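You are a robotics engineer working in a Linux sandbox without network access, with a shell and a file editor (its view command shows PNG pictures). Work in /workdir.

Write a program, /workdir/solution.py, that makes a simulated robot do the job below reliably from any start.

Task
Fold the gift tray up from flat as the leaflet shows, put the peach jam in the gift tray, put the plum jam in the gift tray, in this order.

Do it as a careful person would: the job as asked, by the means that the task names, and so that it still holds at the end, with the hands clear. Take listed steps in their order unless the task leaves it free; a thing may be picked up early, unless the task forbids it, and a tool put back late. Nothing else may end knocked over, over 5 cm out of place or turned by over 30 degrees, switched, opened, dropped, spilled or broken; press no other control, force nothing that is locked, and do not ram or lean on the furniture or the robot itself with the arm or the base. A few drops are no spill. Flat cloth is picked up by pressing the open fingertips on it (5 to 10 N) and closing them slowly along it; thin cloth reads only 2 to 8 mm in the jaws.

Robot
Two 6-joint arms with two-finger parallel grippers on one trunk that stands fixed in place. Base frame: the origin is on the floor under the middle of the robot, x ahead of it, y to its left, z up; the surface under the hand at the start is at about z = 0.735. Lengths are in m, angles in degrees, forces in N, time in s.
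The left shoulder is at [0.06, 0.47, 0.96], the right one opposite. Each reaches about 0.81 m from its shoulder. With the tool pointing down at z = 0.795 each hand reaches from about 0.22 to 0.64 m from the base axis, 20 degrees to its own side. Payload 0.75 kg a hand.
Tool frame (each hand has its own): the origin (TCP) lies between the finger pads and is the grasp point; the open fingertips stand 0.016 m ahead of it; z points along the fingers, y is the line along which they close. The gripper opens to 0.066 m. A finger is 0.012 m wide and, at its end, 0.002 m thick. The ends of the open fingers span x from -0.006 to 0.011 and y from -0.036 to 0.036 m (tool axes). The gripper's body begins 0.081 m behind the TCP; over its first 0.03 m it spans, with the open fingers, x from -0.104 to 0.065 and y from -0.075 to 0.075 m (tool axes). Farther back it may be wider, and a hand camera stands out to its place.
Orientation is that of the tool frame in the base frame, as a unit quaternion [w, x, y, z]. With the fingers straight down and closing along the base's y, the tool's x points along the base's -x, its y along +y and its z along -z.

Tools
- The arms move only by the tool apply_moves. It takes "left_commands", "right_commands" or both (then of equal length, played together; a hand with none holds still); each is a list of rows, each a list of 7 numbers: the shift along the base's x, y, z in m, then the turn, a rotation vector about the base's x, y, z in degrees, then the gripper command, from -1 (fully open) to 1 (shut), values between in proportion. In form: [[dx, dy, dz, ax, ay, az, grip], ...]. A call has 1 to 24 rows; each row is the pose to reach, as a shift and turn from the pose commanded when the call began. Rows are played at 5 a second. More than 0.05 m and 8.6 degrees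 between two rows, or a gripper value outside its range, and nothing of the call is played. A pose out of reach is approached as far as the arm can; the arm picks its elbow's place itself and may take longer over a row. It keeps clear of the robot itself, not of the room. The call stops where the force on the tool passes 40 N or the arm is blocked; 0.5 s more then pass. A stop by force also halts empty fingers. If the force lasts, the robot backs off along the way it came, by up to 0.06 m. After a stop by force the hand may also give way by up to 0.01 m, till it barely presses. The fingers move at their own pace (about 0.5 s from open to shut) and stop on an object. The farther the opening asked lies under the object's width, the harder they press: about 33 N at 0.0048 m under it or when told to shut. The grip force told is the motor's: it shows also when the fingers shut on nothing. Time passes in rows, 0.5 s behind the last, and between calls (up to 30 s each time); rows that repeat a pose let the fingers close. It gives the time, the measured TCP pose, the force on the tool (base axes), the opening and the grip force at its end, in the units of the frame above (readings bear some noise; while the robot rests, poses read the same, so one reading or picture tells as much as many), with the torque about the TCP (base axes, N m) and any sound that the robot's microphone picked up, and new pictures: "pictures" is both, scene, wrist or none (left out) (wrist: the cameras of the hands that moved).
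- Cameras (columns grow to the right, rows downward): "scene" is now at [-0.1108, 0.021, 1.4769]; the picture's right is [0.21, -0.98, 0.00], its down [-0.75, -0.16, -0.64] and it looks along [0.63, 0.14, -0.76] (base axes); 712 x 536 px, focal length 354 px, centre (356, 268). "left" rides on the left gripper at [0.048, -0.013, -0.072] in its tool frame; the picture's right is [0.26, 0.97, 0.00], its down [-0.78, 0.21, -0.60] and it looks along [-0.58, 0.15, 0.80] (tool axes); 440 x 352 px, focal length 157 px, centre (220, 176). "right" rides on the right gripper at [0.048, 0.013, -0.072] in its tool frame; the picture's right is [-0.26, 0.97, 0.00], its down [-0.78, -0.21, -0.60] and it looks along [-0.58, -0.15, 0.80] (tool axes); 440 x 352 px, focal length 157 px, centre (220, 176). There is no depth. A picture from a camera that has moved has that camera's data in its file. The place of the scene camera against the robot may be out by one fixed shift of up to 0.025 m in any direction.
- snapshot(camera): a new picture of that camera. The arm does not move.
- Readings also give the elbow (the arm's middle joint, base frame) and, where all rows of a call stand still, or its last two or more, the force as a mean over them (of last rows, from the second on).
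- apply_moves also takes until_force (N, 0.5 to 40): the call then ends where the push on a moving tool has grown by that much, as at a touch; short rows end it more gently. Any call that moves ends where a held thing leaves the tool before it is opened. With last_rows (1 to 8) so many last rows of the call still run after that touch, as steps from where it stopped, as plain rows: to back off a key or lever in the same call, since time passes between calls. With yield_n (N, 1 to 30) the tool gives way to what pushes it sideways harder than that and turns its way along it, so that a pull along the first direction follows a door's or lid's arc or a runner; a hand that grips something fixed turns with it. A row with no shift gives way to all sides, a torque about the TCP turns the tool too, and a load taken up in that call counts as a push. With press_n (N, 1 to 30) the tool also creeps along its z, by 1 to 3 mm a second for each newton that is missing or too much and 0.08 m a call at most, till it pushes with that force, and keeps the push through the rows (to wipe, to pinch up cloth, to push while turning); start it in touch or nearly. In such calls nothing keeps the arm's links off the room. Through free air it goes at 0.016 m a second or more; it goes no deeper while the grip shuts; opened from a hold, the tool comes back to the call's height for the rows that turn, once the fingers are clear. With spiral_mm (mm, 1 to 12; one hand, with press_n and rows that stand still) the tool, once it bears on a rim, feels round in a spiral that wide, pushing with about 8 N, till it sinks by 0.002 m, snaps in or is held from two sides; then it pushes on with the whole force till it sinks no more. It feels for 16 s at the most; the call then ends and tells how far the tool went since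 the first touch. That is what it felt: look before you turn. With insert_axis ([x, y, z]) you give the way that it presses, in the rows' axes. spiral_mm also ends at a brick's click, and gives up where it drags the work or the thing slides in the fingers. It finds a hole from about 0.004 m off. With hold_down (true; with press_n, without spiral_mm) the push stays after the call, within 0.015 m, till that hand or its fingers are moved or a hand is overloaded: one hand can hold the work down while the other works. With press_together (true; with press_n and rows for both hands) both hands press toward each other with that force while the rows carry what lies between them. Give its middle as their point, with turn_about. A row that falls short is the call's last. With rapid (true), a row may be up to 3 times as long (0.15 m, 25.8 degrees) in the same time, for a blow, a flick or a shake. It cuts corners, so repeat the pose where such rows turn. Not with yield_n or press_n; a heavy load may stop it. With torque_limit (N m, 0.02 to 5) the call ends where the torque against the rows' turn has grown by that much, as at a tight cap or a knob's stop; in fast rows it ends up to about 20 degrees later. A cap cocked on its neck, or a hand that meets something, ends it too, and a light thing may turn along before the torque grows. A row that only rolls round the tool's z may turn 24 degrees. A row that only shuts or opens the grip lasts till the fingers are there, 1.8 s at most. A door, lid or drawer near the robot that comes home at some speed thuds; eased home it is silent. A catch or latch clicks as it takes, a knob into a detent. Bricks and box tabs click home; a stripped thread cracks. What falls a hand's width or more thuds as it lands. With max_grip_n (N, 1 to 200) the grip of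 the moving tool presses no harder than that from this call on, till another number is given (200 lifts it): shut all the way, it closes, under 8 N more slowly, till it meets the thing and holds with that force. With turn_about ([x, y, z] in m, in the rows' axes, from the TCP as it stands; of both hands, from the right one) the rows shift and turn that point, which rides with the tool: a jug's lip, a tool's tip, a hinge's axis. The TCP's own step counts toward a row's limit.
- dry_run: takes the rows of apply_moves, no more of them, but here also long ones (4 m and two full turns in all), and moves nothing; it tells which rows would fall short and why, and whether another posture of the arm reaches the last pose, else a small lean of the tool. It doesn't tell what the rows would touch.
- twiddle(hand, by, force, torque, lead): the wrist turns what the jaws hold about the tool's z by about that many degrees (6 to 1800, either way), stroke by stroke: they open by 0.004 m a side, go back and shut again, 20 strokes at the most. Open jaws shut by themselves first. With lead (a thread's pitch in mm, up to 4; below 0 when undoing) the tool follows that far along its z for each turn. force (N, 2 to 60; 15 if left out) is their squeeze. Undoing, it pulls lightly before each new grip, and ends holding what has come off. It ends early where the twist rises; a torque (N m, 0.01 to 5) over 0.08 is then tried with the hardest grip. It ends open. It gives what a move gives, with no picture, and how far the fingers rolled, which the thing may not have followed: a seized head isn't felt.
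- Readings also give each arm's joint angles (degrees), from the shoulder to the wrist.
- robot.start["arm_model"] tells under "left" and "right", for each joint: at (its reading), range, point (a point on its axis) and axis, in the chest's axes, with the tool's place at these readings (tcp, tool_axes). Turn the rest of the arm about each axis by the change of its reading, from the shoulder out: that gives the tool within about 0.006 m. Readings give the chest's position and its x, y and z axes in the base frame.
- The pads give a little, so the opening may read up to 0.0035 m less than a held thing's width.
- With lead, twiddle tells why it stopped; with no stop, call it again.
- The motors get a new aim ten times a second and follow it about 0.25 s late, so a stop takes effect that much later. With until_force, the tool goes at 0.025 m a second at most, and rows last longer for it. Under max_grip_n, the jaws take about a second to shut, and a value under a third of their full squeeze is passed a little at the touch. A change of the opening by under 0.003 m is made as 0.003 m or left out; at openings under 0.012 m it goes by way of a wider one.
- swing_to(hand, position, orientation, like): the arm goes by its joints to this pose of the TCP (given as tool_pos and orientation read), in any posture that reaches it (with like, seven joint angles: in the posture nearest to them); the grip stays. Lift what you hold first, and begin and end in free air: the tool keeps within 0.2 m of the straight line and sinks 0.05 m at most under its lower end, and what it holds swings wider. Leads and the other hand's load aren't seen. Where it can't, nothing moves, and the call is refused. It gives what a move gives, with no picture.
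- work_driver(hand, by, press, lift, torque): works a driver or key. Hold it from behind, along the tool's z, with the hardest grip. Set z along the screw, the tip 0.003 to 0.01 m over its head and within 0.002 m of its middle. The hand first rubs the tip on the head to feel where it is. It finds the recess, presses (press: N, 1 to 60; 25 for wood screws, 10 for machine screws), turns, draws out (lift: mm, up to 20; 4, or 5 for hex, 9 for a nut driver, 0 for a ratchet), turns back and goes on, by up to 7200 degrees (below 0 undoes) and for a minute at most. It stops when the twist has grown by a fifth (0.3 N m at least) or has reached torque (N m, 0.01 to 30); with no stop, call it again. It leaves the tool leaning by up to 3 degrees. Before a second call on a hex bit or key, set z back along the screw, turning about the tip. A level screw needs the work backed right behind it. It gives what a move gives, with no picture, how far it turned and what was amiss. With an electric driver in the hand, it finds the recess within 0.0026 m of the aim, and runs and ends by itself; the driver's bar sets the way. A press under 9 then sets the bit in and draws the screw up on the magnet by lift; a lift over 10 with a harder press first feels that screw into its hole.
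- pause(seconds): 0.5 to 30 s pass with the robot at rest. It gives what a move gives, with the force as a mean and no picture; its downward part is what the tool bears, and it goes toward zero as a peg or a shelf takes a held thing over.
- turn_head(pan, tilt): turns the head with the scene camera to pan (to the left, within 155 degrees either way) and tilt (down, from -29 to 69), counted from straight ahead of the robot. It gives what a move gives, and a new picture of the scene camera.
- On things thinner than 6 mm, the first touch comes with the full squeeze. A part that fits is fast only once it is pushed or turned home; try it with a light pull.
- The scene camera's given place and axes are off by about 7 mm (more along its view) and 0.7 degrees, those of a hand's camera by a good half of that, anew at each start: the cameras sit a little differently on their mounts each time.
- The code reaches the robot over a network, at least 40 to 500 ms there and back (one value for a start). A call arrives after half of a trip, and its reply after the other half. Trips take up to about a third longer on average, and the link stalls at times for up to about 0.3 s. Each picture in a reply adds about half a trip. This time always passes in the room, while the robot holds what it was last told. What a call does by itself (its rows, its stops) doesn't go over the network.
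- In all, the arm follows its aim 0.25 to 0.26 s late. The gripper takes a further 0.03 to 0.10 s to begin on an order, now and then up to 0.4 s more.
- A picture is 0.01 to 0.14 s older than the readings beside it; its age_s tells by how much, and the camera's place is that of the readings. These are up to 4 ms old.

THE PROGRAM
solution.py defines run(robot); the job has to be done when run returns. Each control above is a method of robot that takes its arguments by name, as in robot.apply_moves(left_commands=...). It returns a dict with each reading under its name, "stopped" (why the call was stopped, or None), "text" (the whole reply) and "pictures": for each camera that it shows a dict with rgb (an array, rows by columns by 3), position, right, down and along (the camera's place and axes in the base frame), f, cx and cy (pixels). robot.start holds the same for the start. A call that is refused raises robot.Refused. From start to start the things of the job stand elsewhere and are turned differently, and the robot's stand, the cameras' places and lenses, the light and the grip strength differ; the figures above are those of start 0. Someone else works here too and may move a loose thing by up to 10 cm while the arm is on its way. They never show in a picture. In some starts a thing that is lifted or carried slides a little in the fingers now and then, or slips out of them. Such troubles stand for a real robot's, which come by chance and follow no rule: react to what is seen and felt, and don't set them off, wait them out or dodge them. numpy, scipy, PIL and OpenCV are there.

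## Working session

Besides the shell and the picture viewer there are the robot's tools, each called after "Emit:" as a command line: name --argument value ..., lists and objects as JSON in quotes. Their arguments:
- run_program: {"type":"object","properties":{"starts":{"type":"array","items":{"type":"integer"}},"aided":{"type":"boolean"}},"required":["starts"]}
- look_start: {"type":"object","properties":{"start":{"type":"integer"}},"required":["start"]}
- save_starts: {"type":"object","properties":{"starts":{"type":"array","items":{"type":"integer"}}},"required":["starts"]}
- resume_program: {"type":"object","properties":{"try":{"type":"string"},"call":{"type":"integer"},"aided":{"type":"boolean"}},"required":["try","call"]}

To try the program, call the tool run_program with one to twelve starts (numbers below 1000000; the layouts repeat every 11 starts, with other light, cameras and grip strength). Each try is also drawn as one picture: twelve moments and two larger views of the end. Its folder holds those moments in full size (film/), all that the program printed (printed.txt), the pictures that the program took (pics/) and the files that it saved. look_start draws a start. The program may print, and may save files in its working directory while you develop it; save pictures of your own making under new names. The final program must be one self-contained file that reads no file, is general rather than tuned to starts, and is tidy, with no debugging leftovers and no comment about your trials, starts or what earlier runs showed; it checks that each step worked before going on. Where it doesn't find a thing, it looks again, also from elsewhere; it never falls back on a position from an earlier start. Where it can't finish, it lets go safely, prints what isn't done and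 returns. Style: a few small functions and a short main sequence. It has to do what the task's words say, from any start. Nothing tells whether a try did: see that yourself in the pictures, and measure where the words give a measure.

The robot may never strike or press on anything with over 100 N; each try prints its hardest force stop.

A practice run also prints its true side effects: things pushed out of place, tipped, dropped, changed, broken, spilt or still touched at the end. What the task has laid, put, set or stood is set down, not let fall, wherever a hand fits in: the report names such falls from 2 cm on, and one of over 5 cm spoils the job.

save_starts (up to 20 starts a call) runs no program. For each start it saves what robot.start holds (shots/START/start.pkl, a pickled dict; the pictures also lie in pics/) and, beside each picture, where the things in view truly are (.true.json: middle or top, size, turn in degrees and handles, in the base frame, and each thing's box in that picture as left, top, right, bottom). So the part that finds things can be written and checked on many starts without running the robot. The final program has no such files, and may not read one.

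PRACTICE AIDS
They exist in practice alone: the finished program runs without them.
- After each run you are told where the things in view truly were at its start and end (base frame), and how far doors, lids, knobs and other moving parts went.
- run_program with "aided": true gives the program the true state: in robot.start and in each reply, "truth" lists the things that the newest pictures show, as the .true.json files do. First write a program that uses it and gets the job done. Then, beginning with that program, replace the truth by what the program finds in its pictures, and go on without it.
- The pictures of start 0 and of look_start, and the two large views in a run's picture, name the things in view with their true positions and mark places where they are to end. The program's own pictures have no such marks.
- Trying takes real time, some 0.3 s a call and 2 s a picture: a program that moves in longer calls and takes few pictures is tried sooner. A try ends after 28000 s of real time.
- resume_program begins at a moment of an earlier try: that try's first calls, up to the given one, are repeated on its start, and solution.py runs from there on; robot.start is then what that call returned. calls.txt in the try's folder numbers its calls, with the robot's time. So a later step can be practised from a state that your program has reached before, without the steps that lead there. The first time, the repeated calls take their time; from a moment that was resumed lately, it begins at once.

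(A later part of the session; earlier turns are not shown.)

```bash
cd /workdir; wc -l src/*.py; cat b.sh; cat src/a_arm.py
```

```text
  256 src/a_arm.py
  353 src/b_tray.py
  121 src/c_cell.py
  375 src/d_fold.py
  149 src/e_jar.py
   28 src/f_main.py
   95 src/z_dev.py
 1377 total
#!/bin/bash
# b.sh final | b.sh [extra dev file]
cd /workdir/src
if [ "$1" = final ]; then cat [a-f]_*.py > ../solution.py; else cat [a-f]_*.py z_dev.py "$@" > ../solution.py; fi
python3 -m py_compile ../solution.py && rm -rf ../__pycache__
"""Fold the gift tray up from flat, then put the peach jam and the plum jam in it.

Lengths in the base frame are in m, those on the tray and between the jaws in mm; angles are in degrees.
"""
import re
from contextlib import suppress
from typing import NamedTuple

import cv2
import numpy as np
from numpy.linalg import norm
from scipy import ndimage
from scipy.optimize import least_squares
from scipy.spatial.transform import Rotation

TABLE = 0.735
UP = np.array([0.0, 0.0, 1.0])
DOWN = np.diag([-1.0, 1.0, -1.0])


class Trouble(Exception):
    """A step cannot go on as planned."""


# ---------------------------------------------------------------- geometry

def vec(*numbers):
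    return np.array(numbers, float)


def wrap(angle, period=360):
    return (angle + period / 2) % period - period / 2


def cos_sin(angle):
    return np.cos(np.radians(angle)), np.sin(np.radians(angle))


def heading(angle):
    return vec(*cos_sin(angle), 0)


def bearing(direction):
    return np.degrees(np.arctan2(direction[1], direction[0]))


def turned(rotation_vector):
    return Rotation.from_rotvec(rotation_vector, degrees=True).as_matrix()


def turn_between(old, new):
    return Rotation.from_matrix(new @ old.T).as_rotvec(degrees=True)


def hand_axes(look, toward=0.0, tilt=0.0):
    """A hand that points down, its camera facing heading `look`, its fingers tilted toward heading `toward`."""
    return turned(heading(toward - 90) * tilt) @ turned(UP * look) @ DOWN


# ---------------------------------------------------------------- arms

TIP = vec(0.003, 0, 0.016)                     # between the fingertips, in the tool frame
JOINTS = [0, 1, 3, 4, 5, 6]                    # the entries of a joint reading that move
SOFTNESS = vec(0.12, 0.17, 0.17, 1, 0.5, 1)    # degrees that each joint gives per N m
OPEN, SHUT = 66, 0


class Aim(NamedTuple):
    """Where the fingertips are to be, and with what force they are to push there."""
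    tip: np.ndarray
    axes: np.ndarray
    jaws: float
    push: np.ndarray = vec(0, 0, 0)
    resting: bool = False

    def by(self, shift):
        return self._replace(tip=self.tip + shift, push=vec(0, 0, 0), resting=False)

    def raised(self, mm):
        return self.by(UP * mm / 1000)

    def opened(self, jaws):
        return self._replace(jaws=jaws)

    def pushing(self, force):
        return self._replace(push=force)

    def leaning(self, newtons):
        return self._replace(push=-UP * newtons, resting=True)


class Row(NamedTuple):
    """An aim, the joints' angles and last directions there, and the pose that the motors are told for it."""
    aim: Aim
    joints: np.ndarray
    drift: np.ndarray
    position: np.ndarray
    axes: np.ndarray


class Chain:
    """The kinematics of one arm."""

    def __init__(self, model, chest):
        self.zero, self.limits, self.axes, points = (np.array(model[k])[JOINTS] for k in ("at", "range", "axis", "point"))
        self.points, self.tcp = points + chest, np.add(model["tcp"], chest)
        self.tool = Rotation.from_matrix(np.transpose(model["tool_axes"])).as_matrix()

    def forward(self, joints):
        """The tool's place, its axes and the Jacobian."""
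        axes, shift, lines = np.eye(3), np.zeros(3), []
        for axis, point, step in zip(self.axes, self.points, turned(self.axes * (joints - self.zero)[:, None])):
            lines.append((axes @ axis, axes @ point + shift))
            axes, shift = axes @ step, shift + axes @ (point - step @ point)
        place, (spin, pivot) = axes @ self.tcp + shift, np.swapaxes(lines, 0, 1)
        return place, axes @ self.tool, np.c_[np.cross(spin, place - pivot), spin].T

    def inverse(self, place, axes, joints):
        for _ in range(100):
            at, at_axes, jacobian = self.forward(joints)
            miss = np.r_[place - at, np.radians(turn_between(at_axes, axes))]
            if abs(miss).max() < 1e-5:
                break
            step = np.degrees(np.linalg.solve(jacobian.T @ jacobian + 1e-5 * np.eye(6), jacobian.T @ miss))
            joints = np.clip(joints + step * min(1, 15 / abs(step).max()), *self.limits.T)
        if norm(miss) > 0.002:
            raise Trouble("a pose is out of reach")
        return joints


class Arm:
    """One arm, steered by its fingertips, with allowance for the joints' offsets, friction and softness."""

    def __init__(self, cell, name):
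        self.cell, self.name, self.sign = cell, name, 1 if name == "left" else -1
        self.chain = Chain(cell.now["arm_model"][name], cell.now["chest position"])
        self.shoulder = self.chain.points[1]
        self.learnt = np.zeros((2, 6))
        self.row, self.in_step = self.row_here(OPEN), False

    @property
    def aim(self):
        return self.row.aim

    @property
    def offsets(self):
        return self.cell.belief.mean[CAMERA[self.name]]

    def read(self, what):
        return self.cell.now[f"{self.name}_{what}"]

    def width(self):
        return 1000 * self.read("gripper_width")

    def read_pose(self):
        return np.array(self.read("tool_pos")), Rotation.from_quat(np.roll(self.read("orientation"), -1)).as_matrix()

    def read_joints(self):
        return self.chain.inverse(*self.read_pose(), np.array(self.read("joint angles"))[JOINTS])

    def aim_of(self, joints, jaws):
        place, axes, _ = self.chain.forward(joints)
        return Aim(place + axes @ TIP, axes, jaws)

    def row_here(self, jaws):
        joints = self.read_joints() + self.offsets
        return Row(self.aim_of(joints, jaws), joints, np.zeros(6), *self.read_pose())

    def correct(self, change):
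        """Take up a change in the estimate of the joints' offsets."""
        joints = self.row.joints + change
        tip, axes = self.aim_of(joints, SHUT)[:2]
        self.row = self.row._replace(joints=joints, aim=self.aim._replace(tip=tip, axes=axes))

    def posture(self, aim):
        """The joint angles for an aim, elbow up."""
        outward = bearing(aim.tip - 0.2 * aim.axes[:, 2] - self.shoulder)
        guess = vec(-self.sign * outward, 40, 80, 0, 60, wrap(self.sign * (bearing(-aim.axes[:, 0]) - outward)))
        return self.chain.inverse(aim.tip - aim.axes @ TIP, aim.axes, guess)

    def row_for(self, aim, last):
        joints = self.chain.inverse(aim.tip - aim.axes @ TIP, aim.axes, last.joints)
        drift = vec(0, 1, 0, 0, 0, 0) if aim.resting else np.clip(last.drift + 10 * (joints - last.joints), -1, 1)
        jacobian = self.chain.forward(joints)[2]
        rising = vec(-0.16, 0.25, 0.05, -0.2, -0.3, -0.2) + self.learnt[0]
        falling = vec(0.16, -0.5 - 6 * jacobian[2, 1], 0.95, 0.18, 0.22, 0.2) + self.learnt[1]
        lag = (rising * (1 + drift) + falling * (1 - drift)) / 2
        give = SOFTNESS * (jacobian.T @ np.r_[aim.push, np.cross(aim.axes @ TIP, aim.push)])
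        return Row(aim, joints, drift, *self.chain.forward(joints - self.offsets - lag + give)[:2])

    def plan(self, aims, step):
        """For each aim, the rows that lead to it in a straight line."""
        row, legs = self.row, []
        for aim in aims:
            start, rows = row.aim, []
            shift, turn, push = aim.tip - start.tip, turn_between(start.axes, aim.axes), aim.push - start.push
            count = int(max(norm(shift) / step, norm(turn) / max(5, 250 * step), norm(push) / 6) + 0.999) or 1
            for t in np.arange(1, count + 1) / count:
                last, row = row, self.row_for(aim._replace(
                    tip=start.tip + t * shift, axes=turned(t * turn) @ start.axes, push=start.push + t * push), row)
                jump, twist = row.position - last.position, turn_between(last.axes, row.axes)
                if norm(jump) > 0.048 or norm(twist) > 8.4:
                    rows.append(row._replace(position=last.position + jump / 2, axes=turned(twist / 2) @ last.axes))
                rows.append(row)
            legs.append(rows)
        return legs

    def commands(self, rows):
        return [np.r_[row.position - self.row.position, turn_between(self.row.axes, row.axes),
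                      1 - row.aim.jaws / 33].tolist() for row in rows]

    def swing(self, row):
        """Tell the motors a row's pose outright; later rows count from it."""
        orientation = np.roll(Rotation.from_matrix(row.axes).as_quat(), 1)
        self.cell.call("swing_to", hand=self.name, position=row.position.tolist(), orientation=orientation.tolist(),
                       like=np.insert(row.joints, 2, 0).tolist())
        self.row, self.in_step = row, True

    def start_over(self):
        """The robot has changed the pose that the motors are told; count from the measured one for now."""
        self.row, self.in_step = self.row_here(self.aim.jaws), False

    def astray(self):
        return norm(self.row_here(SHUT).aim.tip - self.aim.tip) > 0.02

    def move(self, *aims, step=0.02, **options):
        self.cell.play({self: aims}, step, **options)

    def fly(self, *aims, step=0.02, **options):
        """Move through free air, and learn from the miss how far the joints lag."""
        self.move(*aims, step=step, **options)
        miss = self.read_joints() + self.offsets - self.row.joints
        if self.in_step and abs(miss).max() < 2:
            gain = vec(0.2, 0.4, 0.4, 0.15, 0.15, 0.15) * [self.row.drift > 0.99, self.row.drift < -0.99]
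            self.learnt += gain * miss.clip(-0.6, 0.6)

    def brace(self, force):
        """Push on what the fingertips rest on, and make up for what the force reading falls short."""
        self.move(*[self.aim.pushing(force)] * 2)
        self.move(*[self.aim.pushing(force + np.clip(force + self.read("wrist_force"), -7, 7))] * 2)

    def travel(self, aim, height=0.125, **options):
        """Go to an aim over everything on the table."""
        start, end = (a.by(UP * max(0, TABLE + height - a.tip[2])) for a in (self.aim, aim))
        first, last = self.row.joints, self.posture(end)
        count = int(abs(last - first).max() / 30) + 1
        between = [aim._replace(tip=start.tip + t * (end.tip - start.tip), axes=self.chain.forward(first + t * (last - first))[1])
                   for t in np.arange(1, count) / count]
        if not self.in_step:
            self.move(start, **options)
            self.swing(self.row)
        self.fly(start, *between, end, aim, step=0.03, **options)

    def parked(self):
        return Aim(self.shoulder + vec(0.3, -0.05 * self.sign, 0.02), hand_axes(0), OPEN)
```

```bash
cd /workdir; cat src/c_cell.py
```

```text
# ---------------------------------------------------------------- the robot

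HEAD_POSES = (8, 52), (-18, 52), (32, 48), (8, 64)


class Cell:
    """The robot's latest readings, its arms, and what it believes about the tray."""

    def __init__(self, robot):
        self.robot, self.now, self.belief = robot, robot.start, Belief()
        self.left, self.right = self.arms = Arm(self, "left"), Arm(self, "right")
        self.mounts, self.jars, self.head, self.clicks = {}, {}, None, 0
        self.creased = set()                   # the long walls that have been folded far enough to stay up
        self.tries = dict.fromkeys(END, 5)     # how often each end may still be pressed till its tabs click

    def other(self, arm):
        return self.right if arm is self.left else self.left

    def call(self, name, **arguments):
        try:
            reply = getattr(self.robot, name)(**arguments)
        except self.robot.Refused as refusal:
            raise Trouble(str(refusal)) from None
        if "left_tool_pos" in reply:
            self.now = reply
        self.clicks += reply["text"].count("click")
        return reply

    def play(self, aims, step=0.02, carrying=False, **options):
        """Lead one arm, or both in step, through their aims."""
        rows = {arm: [] for arm in aims}
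        for legs in zip(*(arm.plan(way, step) for arm, way in aims.items())):
            for arm, leg in zip(aims, legs):
                rows[arm] += leg + leg[-1:] * (max(map(len, legs)) - len(leg))
        while any(rows.values()):
            reply = self.call("apply_moves", **{f"{arm.name}_commands": arm.commands(rows[arm][:24]) for arm in rows}, **options)
            stop = reply["stopped"] or ("out of reach" in reply["text"] and "a pose is out of reach")
            where = re.search(r"stopped in row (\d+)", reply["text"])
            played = int(where[1]) if where else 24
            for arm in rows:
                arm.row = rows[arm][:played][-1]
                del rows[arm][:played - bool(stop)]
            if any(arm.aim.resting and arm.astray() for arm in self.arms if arm not in rows):
                stop = "the hand that held the tray down has backed off"
            if stop:
                self.take_stop(stop, harmless="left the tool" in stop and not carrying)

    def take_stop(self, stop, harmless):
        planned = [arm.row for arm in self.arms]
        for arm in self.arms:
            arm.start_over()
        if not harmless:
            raise Trouble(stop)
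        for arm, row in zip(self.arms, planned):
            arm.swing(row)

    def wait(self, seconds):
        self.call("pause", seconds=seconds)

    def let_go(self):
        """Free both hands and draw them back along their fingers, the one that holds the work down last."""
        for arm in sorted(self.arms, key=lambda arm: arm.aim.resting):
            if arm.aim.tip[2] < TABLE + 0.12:
                free = arm.aim.raised(0).opened(max(arm.aim.jaws, min(OPEN, arm.width() + 20) * (arm.width() > 1)))
                arm.move(free, free, free.by(-0.04 * free.axes[:, 2]), free.by(0.04 * (UP - free.axes[:, 2])), max_grip_n=200)

    def park(self):
        for arm in self.arms:
            if norm(arm.aim.tip - arm.parked().tip) > 0.03:
                arm.travel(arm.parked())

    def turn_head(self, pose):
        if pose != self.head:
            self.call("turn_head", pan=pose[0], tilt=pose[1])
            self.belief.loosen(CAMERA["scene"], [0.002] * 3 + [0.3] * 3)
            self.head = pose

    def view(self, arm=None):
        """A new picture from an arm's camera, or from the scene camera."""
        name = arm.name if arm else "scene"
        view = self.call("snapshot", camera=name)["pictures"][name]
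        if arm:
            if name not in self.mounts:
                self.mounts[name] = find_mount(view, arm)
            place, axes = arm.read_pose()
            view = displaced(view, np.r_[axes @ self.mounts[name][:3], axes @ self.mounts[name][3:]])
            view.update(tcp=place, jacobian=arm.chain.forward(arm.read_joints())[2])
        distance = norm(view["position"] - vec(*self.belief.mean[:2], TABLE)) if arm else 0.9
        return dict(view, name=name, pixel_area=(100 * distance / view["f"]) ** 2, **colour_maps(view["rgb"]))

    def learn(self, method, *views):
        """Run one of the belief's methods, and pass on to the arms what it tells of their offsets."""
        before = [arm.offsets.copy() for arm in self.arms]
        worked = method(*views)
        for arm, offsets in zip(self.arms, before):
            arm.correct(arm.offsets - offsets)
        return worked

    def without_jars(self, view):
        camera, rgb = corrected(view, self.belief.mean), view["rgb"].copy()
        for top in self.jars.values():
            rgb[jar_mask(camera, top, -0.006, JAR_HEIGHT + 0.006, JAR_RADIUS + 0.008)] = 0
        return dict(view, rgb=rgb, **colour_maps(rgb))

    def look(self, *arms):
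        """Look at the tray with the scene camera and these arms' cameras."""
        self.belief.loosen(POSE, (0.004, 0.004, 1.6))
        for arm in arms:
            self.belief.loosen(CAMERA[arm.name], [0.1] * 3 + [0.4] * 3)
        if not self.learn(self.belief.update, [self.without_jars(self.view(arm)) for arm in (None, *arms)]):
            raise Trouble("the tray is not as expected")

    def find_tray(self):
        self.park()
        for pose in HEAD_POSES:
            self.turn_head(pose)
            if self.learn(self.belief.search, self.without_jars(self.view())):
                return
            self.belief.doubt_creases()
        raise Trouble("the tray is not to be seen")
```

```bash
cd /workdir; cat src/d_fold.py
```

```text
# ---------------------------------------------------------------- folding

# Where the tray is to lie for each long wall and for the ends, within the arms' reach and clear of the jars;
# then how far off that it may be.
WALL_POSES = {-1: ((0.42, -0.058, 0), (0.022, 0.032, 9)), 1: ((0.405, -0.093, 0), (0.02, 0.018, 9))}
ENDS_POSE, ENDS_RANGE = (0.34, -0.1, -90), ((0.34, -0.075, -90), (0.025, 0.045, 8))
ROLL_Y = -0.05    # where either hand can lean in over an end


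class Side:
    """The side of the tray that faces an arm. Places are (outward, ahead, up) in mm from the tray's middle."""

    def __init__(self, arm, shift=0):
        x, y, yaw = arm.cell.belief.mean[POSE]
        self.middle, self.yaw, self.sign = vec(x, y, TABLE) + shift, wrap(yaw, 90), arm.sign
        self.out = heading(self.yaw + 90 * self.sign)

    def place(self, out, ahead, up):
        return self.middle + (out * self.out + ahead * heading(self.yaw) + up * UP) / 1000

    def hand(self, out, ahead, up, jaws, look, tilt, toward=90):
        """The camera faces `look` and the fingers tilt `toward`, both in degrees from ahead round to this side."""
        axes = hand_axes(self.yaw + self.sign * look, self.yaw + self.sign * toward, tilt)
        return Aim(self.place(out, ahead, up), axes, jaws)

    def outer(self, out, ahead, up, lean, jaws):
        """The hand leans outward and closes across the side; its outer fingertip is at the place."""
        c, s = cos_sin(lean)
        return self.hand(out - c * jaws / 2, ahead, up + s * jaws / 2, jaws, 0, -lean)

    def inner(self, out, ahead, up, lean, jaws):
        """The same for the inner fingertip."""
        return self.outer(out, ahead, up, lean, -jaws).opened(jaws)

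    def over_wall(self, ahead, up, jaws):
        """The other hand, set to grip a long wall while this side's end is folded."""
        return self.hand(-30, ahead, up, jaws, -90, 20)


def approach(cell, *aims):
    """Bring the hands to where a step begins, and see from there that it is still the right step."""
    step, place = next_step(cell), cell.belief.mean[:2].copy()
    for arm, aim in aims:
        arm.travel(aim)
    cell.look(*(arm for arm, _ in aims))
    if next_step(cell) != step or norm(cell.belief.mean[:2] - place) > 0.03:
        raise Trouble("the tray has changed")


def shove_blank(cell, goal):
    """Turn and push the flat blank by two fingertips in opposite notches of its outline."""
    state = cell.belief.mean
    state[2] = wrap(state[2], 180)
    sense = 1 if state[2] < 0 else -1

    def pin(arm, pose, gap, up, jaws=SHUT):
        tip = vec(*pose[:2], TABLE) + (arm.sign * ((54 + gap) * heading(pose[2] + 90) - sense * (142 + gap) * heading(pose[2])) + up * UP) / 1000
        outward = (tip - arm.shoulder)[:2]
        return Aim(tip, hand_axes(bearing(outward), bearing(outward), np.clip(200 * (norm(outward) - 0.47), 0, 40)), jaws)

    approach(cell, *((arm, pin(arm, state[POSE], 16, 80, OPEN)) for arm in cell.arms))
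    start = cell.belief.mean[POSE]
    end = goal + np.r_[np.clip(goal[:2] - start[:2], -0.007, 0.007), 5 * sense]
    poses = np.linspace(start, end, int(max(abs(end - start) / (0.006, 0.006, 2))) + 2)[1:]
    cell.belief.expect(POSE, goal, (0.012, 0.012, 6))
    cell.play({arm: [pin(arm, start, 16, up) for up in (80, 80, 20, 5)] for arm in cell.arms})
    for arm in cell.arms:
        arm.in_step = False
    cell.play({arm: [pin(arm, start, 16, 5)] * 4 + [pin(arm, pose, 9, 5) for pose in poses] for arm in cell.arms}, press_n=2)
    cell.play({arm: [pin(arm, end, 14, 25), pin(arm, end, 16, 85)] for arm in cell.arms})
    cell.look(*cell.arms)


def carry_tray(cell, goal):
    """Lift the tray a little by a standing wall, and set it down in another pose."""
    state = cell.belief.mean
    side = -1 if state[WALL[-1]] > STANDING else 1
    arm = cell.right if side < 0 else cell.left

    def grip(pose, up):
        tip = vec(*pose[:2], TABLE) + (57 * side * heading(pose[2] + 90) + up * UP) / 1000
        return Aim(tip, hand_axes(pose[2]), SHUT)

    cell.other(arm).travel(cell.other(arm).parked())
    approach(cell, (arm, grip(state[POSE], 90).opened(40)))
    start = cell.belief.mean[POSE]
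    way = goal - start
    poses = [start + way * (t ** 3, t ** 3, t) + vec(0.02 * np.sin(np.pi * t), 0, 0)
             for t in np.linspace(0, 1, int(max(abs(way) / (0.02, 0.02, 5))) + 2)]
    grip_wall(arm, grip(start, 25), side * heading(start[2] + 90))
    cell.belief.expect(POSE, goal, (0.01, 0.01, 4))
    arm.move(*(grip(pose, 40) for pose in poses), grip(goal, 25), carrying=True)
    release_wall(arm)
    cell.look(arm)


def pry_wall(cell, arm):
    """Press a fingertip against a lying wall's edge and draw it up by friction, as far as it will follow."""
    holder, side, crease = cell.other(arm), Side(arm), WALL[arm.sign]
    lean, grip = (12, 10) if cell.belief.mean[crease] < 3 else (20, 8)
    inward, down = -1.5 * grip * side.out, -6 * UP
    cell.belief.expect(crease, 15, 8, WALL_GUESSES)
    arm.fly(*(side.outer(116, -15, up, lean, 60) for up in (50, 25)), max_grip_n=200)
    arm.fly(side.outer(116, -15, 10, lean, 60))
    touch = side.outer(116, -15, 2, lean, 60)
    arm.move(touch, touch.leaning(6), step=0.008)
    holder.brace(9 * side.out - 22 * UP)
    arm.move(arm.aim.opened(SHUT), max_grip_n=4)
    jaws = arm.width()

    def edge(angle):
        c, s = cos_sin(angle)
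        return side.outer(56.5 + 53.5 * c, -15, 2 + 53.5 * s, lean, jaws).opened(SHUT).pushing(inward)

    arm.move(*[edge(0).leaning(0).pushing(inward + down)] * 2, max_grip_n=grip)
    for first, last in (3, 22), (22, 26), (26, 32), (32, 55), (55, 55):
        arm.move(*map(edge, np.linspace(first, last, 10)))
        if arm.width() < 2:
            break
    arm.move(*(arm.aim.by(side.out * out + UP * up).opened(OPEN) for out, up in ((0.004, 0), (0.02, 0), (0.04, 0.01))), max_grip_n=200)
    arm.fly(side.outer(135, -15, 65, 20, 60))
    holder.move(holder.aim.leaning(12))


def overfold_wall(cell, arm):
    """Fold a wall far past upright and hold it there, so that it springs back to stand."""
    side, crease = Side(arm), WALL[arm.sign]
    first = cell.belief.mean[crease]
    c, s = cos_sin(first)

    def finger(out, up):
        return side.outer(56.5 + out, 25, up, 38, SHUT)

    def behind(angle):
        c, s = cos_sin(angle)
        return finger(42 * c + 4 * s, 1.5 + 42 * s - 4 * c)

    cell.belief.expect(crease, 85, 6, WALL_GUESSES)
    cell.belief.expect([EAR[end, arm.sign] for end in END], -12, 8)
    arm.fly(finger(53.5 * c + 22, 53.5 * s + 32), finger(53.5 * c + 22, 53.5 * s + 12),
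            finger(53.5 * c + 14, max(4, min(53.5 * s - 16, 42 * s))))
    arm.move(*map(behind, np.linspace(first + 15, 162, int((162 - first) / 6) + 1)), step=0.012)
    cell.wait(7)
    cell.creased.add(arm.sign)
    arm.move(*map(behind, np.linspace(162, 70, 8)), finger(45, 50), finger(60, 80), step=0.012)


def grip_wall(arm, grip, outward):
    """Take a long wall, which may lean outward, between the jaws; that sets it upright."""
    around = grip.by(0.005 * outward).opened(40)
    arm.fly(around.raised(65), around)
    arm.move(grip.opened(40), grip, max_grip_n=25)
    if arm.width() < 0.8:
        raise Trouble("a long wall was missed")


def release_wall(arm):
    free = arm.aim._replace(push=0 * UP)
    arm.move(free, free.opened(34), free.opened(34), max_grip_n=200)
    arm.move(arm.aim.raised(65))


def floor_pin(side):
    return side.hand(-8, -15, 4.5, SHUT, -70, 24, 68)


def pin_floor(holder, side):
    press = floor_pin(side)
    holder.fly(press.raised(85), press.raised(22))
    holder.move(press, press.leaning(0), press.leaning(12), press.leaning(12))


def scoop_wall(cell, arm):
    """Lift the blank by its standing wall, lay the other wall's edge on a slanted finger, and sweep that wall up."""
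    holder, side = cell.other(arm), Side(arm)
    grip_wall(holder, side.hand(-57, 0, 25, SHUT, 0, 0), -side.out)
    cell.belief.loosen(POSE, (0.004, 0.004, 2))
    cell.belief.expect([WALL[arm.sign], WALL[-arm.sign]], (30, 77), 6)
    cell.belief.expect(WALL[arm.sign], 30, 6, WALL_GUESSES)
    holder.move(holder.aim.raised(12), side.hand(-62, 0, 65, SHUT, 0, 16), carrying=True)
    arm.fly(*(side.outer(122, 25, up, 40, 60) for up in (70, 30, 5)))
    arm.move(side.outer(92, 25, 5, 40, 60), step=0.01)
    holder.move(side.hand(-59, 0, 26, SHUT, 0, 8), step=0.008, carrying=True)
    release_wall(holder)
    pin_floor(holder, side)
    arm.move(*(side.outer(out, 25, up, lean, 60) for out, up, lean in ((88, 18, 35), (80, 30, 30), (66, 40, 25))), step=0.005)
    cell.wait(1)
    arm.move(side.outer(86, 25, 31, 30, 60), side.outer(120, 25, 35, 30, 60), side.outer(135, 25, 65, 20, 60))
    cell.look(arm)


def fold_wall(cell, arm):
    holder, crease, side = cell.other(arm), WALL[arm.sign], Side(arm)
    scoop = cell.belief.mean[crease] < PRIED and cell.belief.mean[WALL[-arm.sign]] > STANDING
    approach(cell, (arm, side.outer(125, -15, 75, 12, 60)),
             (holder, side.hand(-62, 0, 90, 40, 0, 0) if scoop else floor_pin(side).raised(85)))
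    if scoop:
        scoop_wall(cell, arm)
    else:
        pin_floor(holder, Side(arm))
        for _ in range(5):
            if cell.belief.mean[crease] < PRIED:
                pry_wall(cell, arm)
                cell.look(arm)
    if cell.belief.mean[crease] < PRIED:
        raise Trouble("a long wall stays down")
    overfold_wall(cell, arm)
    holder.move(holder.aim.leaning(0), holder.aim.raised(85))
    cell.look(*cell.arms)


def fold_ear(cell, arm, side, wall):
    """Swing an ear far in with the shut fingers and hold it there, so that it springs back to lie across the end."""

    def behind(angle, gap=7, up=25):
        c, s = cos_sin(angle)
        return side.outer(90 + 40 * c + gap * s, wall * (56.5 - 40 * s + gap * c), up, 20, SHUT)

    cell.belief.expect(EAR[-arm.sign, wall], 80, 6, EAR_GUESSES)
    cell.belief.loosen(WALL[wall], 5)
    arm.fly(behind(0, 42, 75), behind(0, 42, 30))
    arm.move(*map(behind, np.linspace(0, 140, 16)))
    cell.wait(4)
    arm.move(*map(behind, np.linspace(140, 75, 5)), behind(65), behind(65, up=75))


def fold_ears(cell, arm):
    """Fold in the ears of one end, while the other hand's open fingers hold the floor down and the walls apart."""
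    holder = cell.other(arm)

    def prop(up, jaws):
        return Side(arm).hand(-12, 0, up, jaws, -90, 22)

    approach(cell, (arm, Side(arm).outer(150, -98, 85, 20, SHUT)), (holder, prop(90, 40)))
    side, press = Side(arm), prop(4.5, OPEN)
    holder.fly(prop(90, 40), prop(20, 40))
    holder.move(*[press.raised(8)] * 3, press, press.leaning(0), press.leaning(10), press.leaning(10))
    for wall in -1, 1:
        if cell.belief.mean[EAR[-arm.sign, wall]] < STANDING:
            fold_ear(cell, arm, side, wall)
    holder.move(*[holder.aim.opened(30)] * 3, press.leaning(0).opened(30), press.raised(85).opened(30))
    cell.belief.loosen(POSE, (0.005, 0.005, 2))
    cell.look(*cell.arms)


def slide_tray(cell, holder, y):
    """Slide the held tray sideways, and hold it down there."""
    shift, held = vec(0, y - cell.belief.mean[1], 0), holder.aim
    if norm(shift) > 0.012:
        cell.belief.expect(1, y, 0.003)
        holder.move(held.leaning(0), held.raised(3), held.raised(3).by(shift), held.by(shift), carrying=True)
    holder.move(holder.aim.leaning(0), holder.aim.leaning(14))


def raise_flap(cell, arm):
    """Lift the tray, slip a finger under the flat end flap, and sweep it up over the ears."""
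    holder, side = cell.other(arm), Side(arm)
    held = holder.aim.raised(0)

    def finger(out, up, lean=32, jaws=OPEN):
        return side.outer(out, -12, up, lean, jaws)

    def under(angle):
        (c, s), radius = cos_sin(angle), np.interp(angle, (0, 30, 90), (102, 94, 86))
        return finger(94 + radius * c, radius * s, np.interp(angle, (30, 90), (32, 24)))

    cell.belief.expect(END[-arm.sign], FLAP_RAISED, 6, FLAP_GUESSES)
    holder.move(held.raised(30), carrying=True)
    arm.fly(finger(222, 70), finger(222, 30), finger(220, 4))
    arm.move(finger(197, 4), finger(195, 10))
    holder.move(held, held.leaning(14), carrying=True)
    arm.move(*map(under, np.arange(8, 93, 7)), step=0.014)
    cell.wait(2)
    arm.move(finger(80, 85, 26, 58), finger(66, 79, 28, 52), step=0.005)
    cell.wait(2)
    arm.move(finger(100, 85, 24, 60), finger(145, 90, 20), finger(165, 128, 20))


def roll_flap(cell, arm):
    """Push the raised flap up, over and down into the tray, then pinch it against the outer wall."""
    side, creases = Side(arm), END[-arm.sign]
    reach, height = np.array(cos_sin(np.cumsum(cell.belief.mean[creases]))) @ (53.2, 6.7, 51) + (93.2, 1.5)
    cell.belief.expect(creases, FLAP_LOCKED, 4, FLAP_GUESSES)
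    arm.fly(*(side.inner(max(reach, 135) + 14, 0, up, 35, 60) for up in (max(height + 15, 95), 80)))
    over = ((112, 82, 35, 60, 0), (88, 82, 35, 60, 0), (68, 77, 35, 60, 0), (55, 66, 34, 58, 2), (49, 53, 30, 56, 4),
            (50, 41, 24, 51, 5), (56, 30, 17, 43, 5), (60, 22, 6, 40, 4), (64, 13, -6, 37, 3))
    arm.move(*(side.inner(out, 0, up, lean, jaws).pushing(-force * UP) for out, up, lean, jaws, force in over), step=0.012)
    arm.move(*(side.outer(103.5, 0, 17, -12, jaws).pushing(-3 * UP) for jaws in (36, 36, 32, 28, 24, 21, 18, 17)))


def seat_tabs(cell, arm, pinch):
    """Squeeze the doubled end wall to bring the tabs over their slots, then stroke it downward in a lighter pinch."""
    side = Side(arm)
    arm.move(side.hand(90, 0, max(20, 1000 * (arm.aim.tip[2] - TABLE)), 18, 0, 3), side.hand(90, 0, 26, 18, 0, 0))
    arm.move(*[arm.aim.opened(SHUT)] * 3, max_grip_n=18)
    arm.move(*[arm.aim] * 2, max_grip_n=pinch)
    arm.move(*(side.hand(90, 0, up, SHUT, 0, 0).leaning(1.3 * pinch) for up in (24, 20, 20, 16, 16, 12, 12)))
    arm.move(*[arm.aim.raised(0).opened(24)] * 2, max_grip_n=200)


def press_ridge(arm):
    top = Side(arm).hand(88, 0, 56, SHUT, 90, 0)
    arm.fly(arm.aim.raised(65), top.raised(23), top.raised(8))
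    arm.move(top, top.leaning(0), *[top.leaning(14)] * 3, top.leaning(0), top.raised(25))


def fold_end(cell, arm):
    holder, end = cell.other(arm), -arm.sign
    approach(cell, (arm, Side(arm).outer(222, -12, 75, 32, OPEN)), (holder, Side(arm).over_wall(-62, 90, 40)))
    side, clicks = Side(arm), cell.clicks
    for wall in (-1,) if closed(cell, end) or closed(cell, -end) else (1, -1):
        grip_wall(holder, side.over_wall(56.5 * wall, 25, SHUT), wall * heading(side.yaw))
        cell.belief.expect(WALL[wall], 89, 3)
        if wall > 0:
            release_wall(holder)
    if cell.belief.mean[END[end][0]] < RAISED:
        if arm is cell.left:
            slide_tray(cell, holder, ENDS_POSE[1])
        raise_flap(cell, arm)
    arm.fly(Side(arm, vec(0, ROLL_Y - cell.belief.mean[1], 0)).inner(170, 0, 115, 35, 60))
    slide_tray(cell, holder, ROLL_Y)
    cell.look(arm)
    if cell.belief.mean[END[end][0]] < RAISED:
        raise Trouble("an end flap stays down")
    if closed(cell, end):
        arm.fly(Side(arm).hand(90, 0, 85, 30, 0, 0), Side(arm).hand(90, 0, 26, 30, 0, 0))
    else:
        roll_flap(cell, arm)
    try:
        for pinch in 6, 9:
            if cell.clicks == clicks:
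                seat_tabs(cell, arm, pinch)
        press_ridge(arm)
    finally:
        cell.tries[end] = cell.tries[end] - 1 if cell.clicks == clicks else 0
    arm.fly(Side(arm).outer(170, -12, 90, 25, 40))
    release_wall(holder)
    cell.look(*cell.arms)


def closed(cell, end):
    outer, top, inner = cell.belief.mean[END[end]]
    return outer > 78 and top + inner > 150


def next_step(cell):
    """What the leaflet asks for next, and with which arm or to which pose; None once the tray is folded."""
    state = cell.belief.mean

    def near(pose, tolerance):
        return (abs(state[POSE] - pose) < tolerance).all()

    for arm in cell.right, cell.left:
        if state[WALL[arm.sign]] < STANDING or arm.sign not in cell.creased:
            if near(*WALL_POSES[arm.sign]):
                return fold_wall, arm
            return carry_tray if max(state[WALL[1]], state[WALL[-1]]) > STANDING else shove_blank, WALL_POSES[arm.sign][0]
    if not near(*ENDS_RANGE):
        return carry_tray, ENDS_POSE
    steps = [(fold_ears, arm) for arm in (cell.right, cell.left)
             if not closed(cell, -arm.sign) and min(state[EAR[-arm.sign, wall]] for wall in WALL) < STANDING]
    steps += [(fold_end, arm) for arm in (cell.left, cell.right)
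              if not closed(cell, -arm.sign) or cell.tries[-arm.sign] > 0]
    return steps[0] if steps else None


def fold_tray(cell):
    cell.find_tray()
    for _ in range(20):
        if not (step := next_step(cell)):
            return
        step[0](cell, *step[1:])
    raise Trouble("the tray does not come together")
```

```bash
cd /workdir; cat src/e_jar.py src/f_main.py src/z_dev.py
```

```text
# ---------------------------------------------------------------- the jars

JAR_RADIUS, JAR_HEIGHT, BOARD = 0.025, 0.071, 0.012
GRIP_DEPTH = 0.032                     # how far under the lid's top the fingertips go
SPOTS = {"peach": 38, "plum": -38}     # mm along the tray


def jar_maps(view):
    """Where a picture shows gold lid, either jam, white label or nothing clear, judged against the table's colour."""
    logs = np.log(cv2.GaussianBlur(view["rgb"].astype("f4"), (0, 0), 0.7) + 6)
    places = back_project(view, pixel_grid(view), TABLE)
    wood = (abs(places[..., :2] - (0.45, 0.05)) < (0.22, 0.35)).all(-1) & (view["vote"] < 0)
    if wood.sum() < 200:
        raise Trouble("the table is not in view")
    red, green, blue = np.moveaxis(logs - np.median(logs[wood], 0), 2, 0)
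    warm, yellow = red - green, green - blue
    glare = view["rgb"][..., 1] > 248
    lid = (0.35 * yellow - warm > 0.095) & (yellow > -0.2) & (green > -1.5) | glare & (view["rgb"][..., 2] < 232)
    return dict(lid=lid, peach=(warm > 0.07) & (warm < 0.65) & (yellow > 0.22) & (green > -1.3) & ~lid,
                plum=(warm > 0.03) & (warm + yellow < -0.12) & (green < -0.6),
                label=(warm < -0.08) & (yellow < -0.2) & (green > -0.6), unclear=(red < -1.3) | glare)


def jar_mask(view, top, upper, lower, radius=JAR_RADIUS):
    """The pixels of a standing jar between two depths under its top."""
    ring = np.array([top + radius * heading(angle) for angle in range(0, 360, 15)])
    points, mask = np.r_[ring - upper * UP, ring - lower * UP], np.zeros(view["vote"].shape, "u1")
    if ((points - view["position"]) @ view["along"]).min() > 0.01:
        cv2.fillConvexPoly(mask, cv2.convexHull(np.round(project(view, points) * 16).astype("i4")), 1, shift=4)
    return mask.view(bool)


def spot_jar(view, kind, rise=0):
    """The middle of the lid of that standing jar in a picture, or None; its height is fitted in steps of `rise`."""
    maps = jar_maps(view)
    lid_vote = np.where(maps["lid"], 1, np.where(maps["unclear"], 0, -1))
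    body_vote = np.where(maps[kind] | maps["label"], 1, np.where(maps["unclear"] | maps["lid"], 0, -1))

    def parts(top):
        return jar_mask(view, top, 0, 0), jar_mask(view, top, 0.012, 0.05) & ~jar_mask(view, top, 0, 0.012)

    def score(top):
        lid, body = parts(top)
        return lid_vote[lid].sum() + 0.5 * body_vote[body].sum()

    labels, count = ndimage.label(ndimage.binary_opening(maps["lid"]))
    found = []
    for middle in ndimage.center_of_mass(labels > 0, labels, range(1, count + 1)):
        top = back_project(view, np.array(middle[::-1]), TABLE + BOARD / 2 + JAR_HEIGHT)
        if (abs(top[:2] - (0.47, 0.05)) < (0.28, 0.45)).all() and maps["lid"][parts(top)[0]].sum() > 0.3 * parts(top)[0].sum() > 0:
            top = climb(score, top, vec(0.004, 0.004, 0))
            if rise:
                ray = (top - view["position"]) / (top - view["position"])[2]
                frame = np.c_[np.eye(3)[:, :2], ray]
                top = top + frame @ climb(lambda x: score(top + frame @ x), np.zeros(3), vec(0.002, 0.002, rise))
            lid, body = parts(top)
            own, other = (maps[name][body].sum() for name in sorted(SPOTS, key=kind.__ne__))
            if maps["lid"][lid].mean() > 0.55 and own > max(other, 0.07 * body.sum()):
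                found.append((maps["lid"][lid].mean() + own / body.sum(), *top))
    return np.array(max(found)[1:]) if found else None


def jar_aim(arm, top, above=0):
    """The fingers round a jar, tilted away from the shoulder to reach far."""
    outward = bearing(top - arm.shoulder)
    return Aim(top + 0.004 * heading(outward) - GRIP_DEPTH * UP, hand_axes(outward, outward, 20), OPEN).raised(above)


def note_jars(cell, arm=None):
    view = corrected(cell.view(arm), cell.belief.mean)
    cell.jars.update({kind: top for kind in SPOTS if (top := spot_jar(view, kind)) is not None})


def find_jar(cell, kind):
    """Look for a jar with the scene camera, and failing that with the hand's camera from above."""
    cell.park()
    cell.jars.pop(kind, None)
    for pose in HEAD_POSES:
        if kind not in cell.jars:
            cell.turn_head(pose)
            note_jars(cell)
    for place in (0.45, 0.3), (0.4, 0.1), (0.55, 0.2), (0.35, -0.05):
        if kind not in cell.jars:
            cell.left.travel(jar_aim(cell.left, vec(*place, TABLE + 0.23)))
            note_jars(cell, cell.left)
    if kind not in cell.jars:
        raise Trouble(f"the {kind} jam is not to be seen")
    cell.find_tray()
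    return cell.jars[kind]


def in_tray(cell, top):
    x, y, yaw = cell.belief.mean[POSE]
    return (abs((top - vec(x, y, 0)) @ turned(UP * yaw))[:2] < (0.07, 0.04)).all()


def pick_jar(cell, kind, top):
    arm = cell.left
    for _ in range(4):
        arm.travel(jar_aim(arm, top, 65).by(-0.02 * heading(bearing(top - arm.shoulder))))
        before, top = top, spot_jar(corrected(cell.view(arm), cell.belief.mean), kind, 0.004)
        if top is None:
            raise Trouble(f"the {kind} jam is gone")
        if norm(top - before) < 0.015:
            break
    arm.fly(jar_aim(arm, top, 50), jar_aim(arm, top))
    arm.move(*[arm.aim.opened(SHUT)] * 3, max_grip_n=200)
    if not holds_jar(arm):
        raise Trouble(f"the {kind} jam was missed")


def holds_jar(arm):
    return arm.aim.jaws == SHUT and arm.width() > 35


def set_down(arm, aim):
    """Lower the held jar till it stands, and let go of it."""
    aim = aim.opened(SHUT)
    arm.move(aim.raised(15), carrying=True)
    arm.move(aim, aim.raised(-2).leaning(0), aim.raised(-2).leaning(3), step=0.005, carrying=True)
    arm.move(*[arm.aim.opened(64)] * 3)
    arm.move(aim.raised(20).opened(64), aim.raised(70).opened(64))


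def pack_jar(cell, kind):
    arm = cell.left
    top = find_jar(cell, kind)
    if not in_tray(cell, top):
        pick_jar(cell, kind, top)
        grip = arm.aim

        def spot(above):
            x, y, yaw = cell.belief.mean[POSE]
            return jar_aim(arm, vec(x, y, TABLE + CARD + JAR_HEIGHT) + SPOTS[kind] / 1000 * heading(yaw), above).opened(SHUT)

        try:
            arm.travel(spot(72), height=0.135, carrying=True)
            cell.jars[kind] = arm.aim.tip + GRIP_DEPTH * UP
            cell.look(arm)
            arm.move(spot(70), carrying=True)
            set_down(arm, spot(0))
        finally:
            if holds_jar(arm):
                arm.travel(grip.raised(40), height=0.135, carrying=True)
                set_down(arm, grip)
        if not in_tray(cell, find_jar(cell, kind)):
            raise Trouble(f"the {kind} jam is not in the tray")


# ---------------------------------------------------------------- the job

def attempt(cell, task, *arguments):
    """Do a task, beginning anew with the hands clear after any trouble."""
    for _ in range(10):
        try:
            task(cell, *arguments)
            return True
        except Trouble as trouble:
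            print("Beginning anew:", trouble)
            with suppress(Trouble):
                cell.let_go()
    return False


def run(robot):
    cell = Cell(robot)
    for arm in cell.arms:
        arm.swing(arm.row_for(arm.parked(), arm.row._replace(joints=arm.posture(arm.parked()))))
    job = [("fold the gift tray", fold_tray),
           ("put the peach jam in the tray", pack_jar, "peach"),
           ("put the plum jam in the tray", pack_jar, "plum")]
    while job and attempt(cell, *job[0][1:]):
        job.pop(0)
    with suppress(Trouble):
        cell.park()
    print("Not done: " + "; ".join(step[0] for step in job) if job else "All done.")


# ======================= DEV ONLY =======================
import pickle as _pk, time as _time, sys as _sys
from PIL import Image as _Im
np.set_printoptions(precision=3, suppress=True, linewidth=200)
_N = [0]; _T = {}; _OFF = [np.zeros(3)]
_NAMES = ['back wall','front wall','right back ear','right front ear','left back ear','left front ear','right outer wall','right wall top','right inner wall','left outer wall','left wall top','left inner wall']
_SHORT = 'w+ w- e++ e+- e-+ e-- o+ t+ i+ o- t- i-'.split()
def _log(*a):
    with open('dbg.txt', 'a') as f: print(*a, file=f)
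def _truth(cell):
    g = _T.get('gift tray')
    if not g: return None
    yaw = g['yaw']; a = np.array([_T.get('gift tray ' + n, {}).get('now', 0) for n in _NAMES], float)
    if abs(wrap(yaw - cell.belief.mean[2])) > 90: a = a[[1,0,5,4,3,2,9,10,11,6,7,8]]; yaw += 180
    return np.r_[g['centre'][:2], cell.belief.mean[2] + wrap(yaw - cell.belief.mean[2]), a]
def _fmt(s):
    if s is None: return ''
    return '(%.0f %.0f %.0f) ' % (s[0]*1000, s[1]*1000, s[2]) + ' '.join('%s%.0f' % (n + ':', a) for n, a in zip(_SHORT, s[3:15]) if abs(a) > 1.5)
def _dump(cell):
    d = {k: v for k, v in cell.__dict__.items() if k not in ('robot', 'now', 'left', 'right', 'arms', 'belief')}
    arms = [dict({k: v for k, v in a.__dict__.items() if k not in ('cell', 'chain', 'row')}, row=(tuple(a.row.aim),) + tuple(a.row[1:]), chain=a.chain.__dict__) for a in cell.arms]
    _pk.dump((d, cell.belief.__dict__, arms, _T), open('state%03d.pkl' % _N[0], 'wb'))
def _load(robot, path):
    d, b, arms, T = _pk.load(open(path, 'rb')); _N[0] = int(path[-7:-4]); _T.update(T)
    cell = Cell.__new__(Cell); cell.__dict__.update(d); cell.robot, cell.now = robot, robot.start
    cell.belief = Belief(); cell.belief.__dict__.update(b); out = []
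    for a in arms:
        arm = Arm.__new__(Arm); arm.__dict__.update(a); arm.cell = cell; arm.chain = Chain.__new__(Chain); arm.chain.__dict__.update(a['chain'])
        arm.row = Row(Aim(*a['row'][0]), *a['row'][1:]); out.append(arm)
    cell.left, cell.right = cell.arms = tuple(out)
    return cell
_call0 = Cell.call; _HEARD = []
def _call(cell, name, **k):
    _dump(cell)
    try: r = _call0(cell, name, **k)
    except Trouble as t: _log('REFUSED', name, t); raise
    _N[0] += 1
    if _N[0] > 750: raise RuntimeError('call cap')
    for t in r.get('truth') or []: _T[t['name']] = t
    extra = [l[:160] for l in r['text'].split('\n') if name in ('apply_moves', 'swing_to', 'pause') and not l.startswith(('left_', 'right_', 'clock', 'chest', 'head pan', 'left joints', 'right joints', 'stops so far'))]
    if extra: _log('  #%d !!' % _N[0], *extra)
    return r
Cell.call = _call
_play0 = Cell.play
def _play(cell, aims, *a, **k):
    try: _play0(cell, aims, *a, **k)
    finally:
        f = _sys._getframe(1)
        while f.f_code.co_name in ('move', 'fly', 'travel', 'wrapped'): f = f.f_back
        m = cell.belief.mean; Y = turned(UP * m[2]).T
        for arm in aims:
            tip = arm.aim_of(arm.read_joints() + arm.offsets, 0).tip
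            _log('  #%d %s %s' % (_N[0], arm.name[0], f.f_code.co_name), np.round(1000 * Y @ (arm.aim.tip - vec(m[0], m[1], TABLE))).astype(int), 'd', np.round(1000 * Y @ (tip - arm.aim.tip)).astype(int),
                 'F%.0f' % norm(arm.read('wrist_force')), 'w%.1f' % arm.width(), ('hold %s' % np.round(Y @ cell.other(arm).read('wrist_force')).astype(int)) if len(aims) == 1 and cell.other(arm).aim.resting else '', '|', _fmt(_truth(cell)))
Cell.play = _play
def _overlay(view, est, name):
    cam = corrected(view, est); im = cv2.resize(view['rgb'], None, fx=2, fy=2, interpolation=cv2.INTER_CUBIC)
    for o, a, b, n, shape in panels(est):
        P = o + (shape[:, :1] * a + shape[:, 1:] * b) / 1000
        if ((P - cam['position']) @ cam['along']).min() > 0.012: cv2.polylines(im, [np.round(((project(cam, P) + .5) * 2 - .5) * 16).astype('i4')], True, (0, 255, 255), 1, cv2.LINE_AA, 4)
    _Im.fromarray(im).save(name, quality=85)
_fine0 = Belief.fine_fit; _CELL = []
def _fine(b, views, prior, est):
    t0 = _time.time(); mean, cov, pts = _fine0(b, views, prior, est); cell = _CELL[0]
    _pk.dump((dict(b.__dict__), [{k: v for k, v in w.items() if k not in ('redness', 'ratio', 'lit', 'vote')} for w in views], _truth(cell)), open('look%03d.pkl' % _N[0], 'wb'))
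    _log(' LOOK #%d %s pts %d agr %.2f' % (_N[0], ''.join(v['name'][0] for v in views), pts, agreement(views, mean)), _fmt(mean), np.round(mean[18:21], 1), np.round(mean[24:27], 1))
    _log(' TRUE', _fmt(_truth(cell)))
    for v in views: _overlay(v, mean, 'o%03d_%s.jpg' % (_N[0], v['name']))
    return mean, cov, pts
Belief.fine_fit = _fine
_init0 = Cell.__init__
def _init(cell, robot):
    _init0(cell, robot); _CELL[:] = [cell]
    for t in robot.start.get('truth') or []: _T[t['name']] = t
Cell.__init__ = _init
def _trace(name):
    f = globals()[name]
    def wrapped(*a, **k):
        _log('STEP #%d' % _N[0], name, *[x.name if isinstance(x, Arm) else x for x in a[1:] if isinstance(x, (Arm, str, int))])
        try: return f(*a, **k)
        except Trouble as t: _log('TROUBLE #%d' % _N[0], name, t); raise
    globals()[name] = wrapped
for _n in 'shove_blank carry_tray fold_wall fold_ears fold_end fold_tray pack_jar'.split():
    if _n in globals(): _trace(_n)
def _resume(robot, path):
    cell = _load(robot, path); _CELL[:] = [cell]; return cell
_spot0 = spot_jar
def spot_jar(view, kind, rise=0):
    t = _spot0(view, kind, rise); g = _T.get(kind + ' jam', {})
    _Im.fromarray(view['rgb']).save('j%03d_%s.png' % (_N[0], view['name']))
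    _pk.dump(({k: v for k, v in view.items() if k not in ('redness', 'ratio', 'lit', 'vote')}, kind, rise, dict(_T)), open('jar%03d_%s.pkl' % (_N[0], kind), 'wb'))
    _log(' JAR #%d' % _N[0], kind, view['name'], None if t is None else np.round(t * 1000).astype(int), 'true', g.get('centre'), 'tilt', g.get('tilt'))
    return t
```

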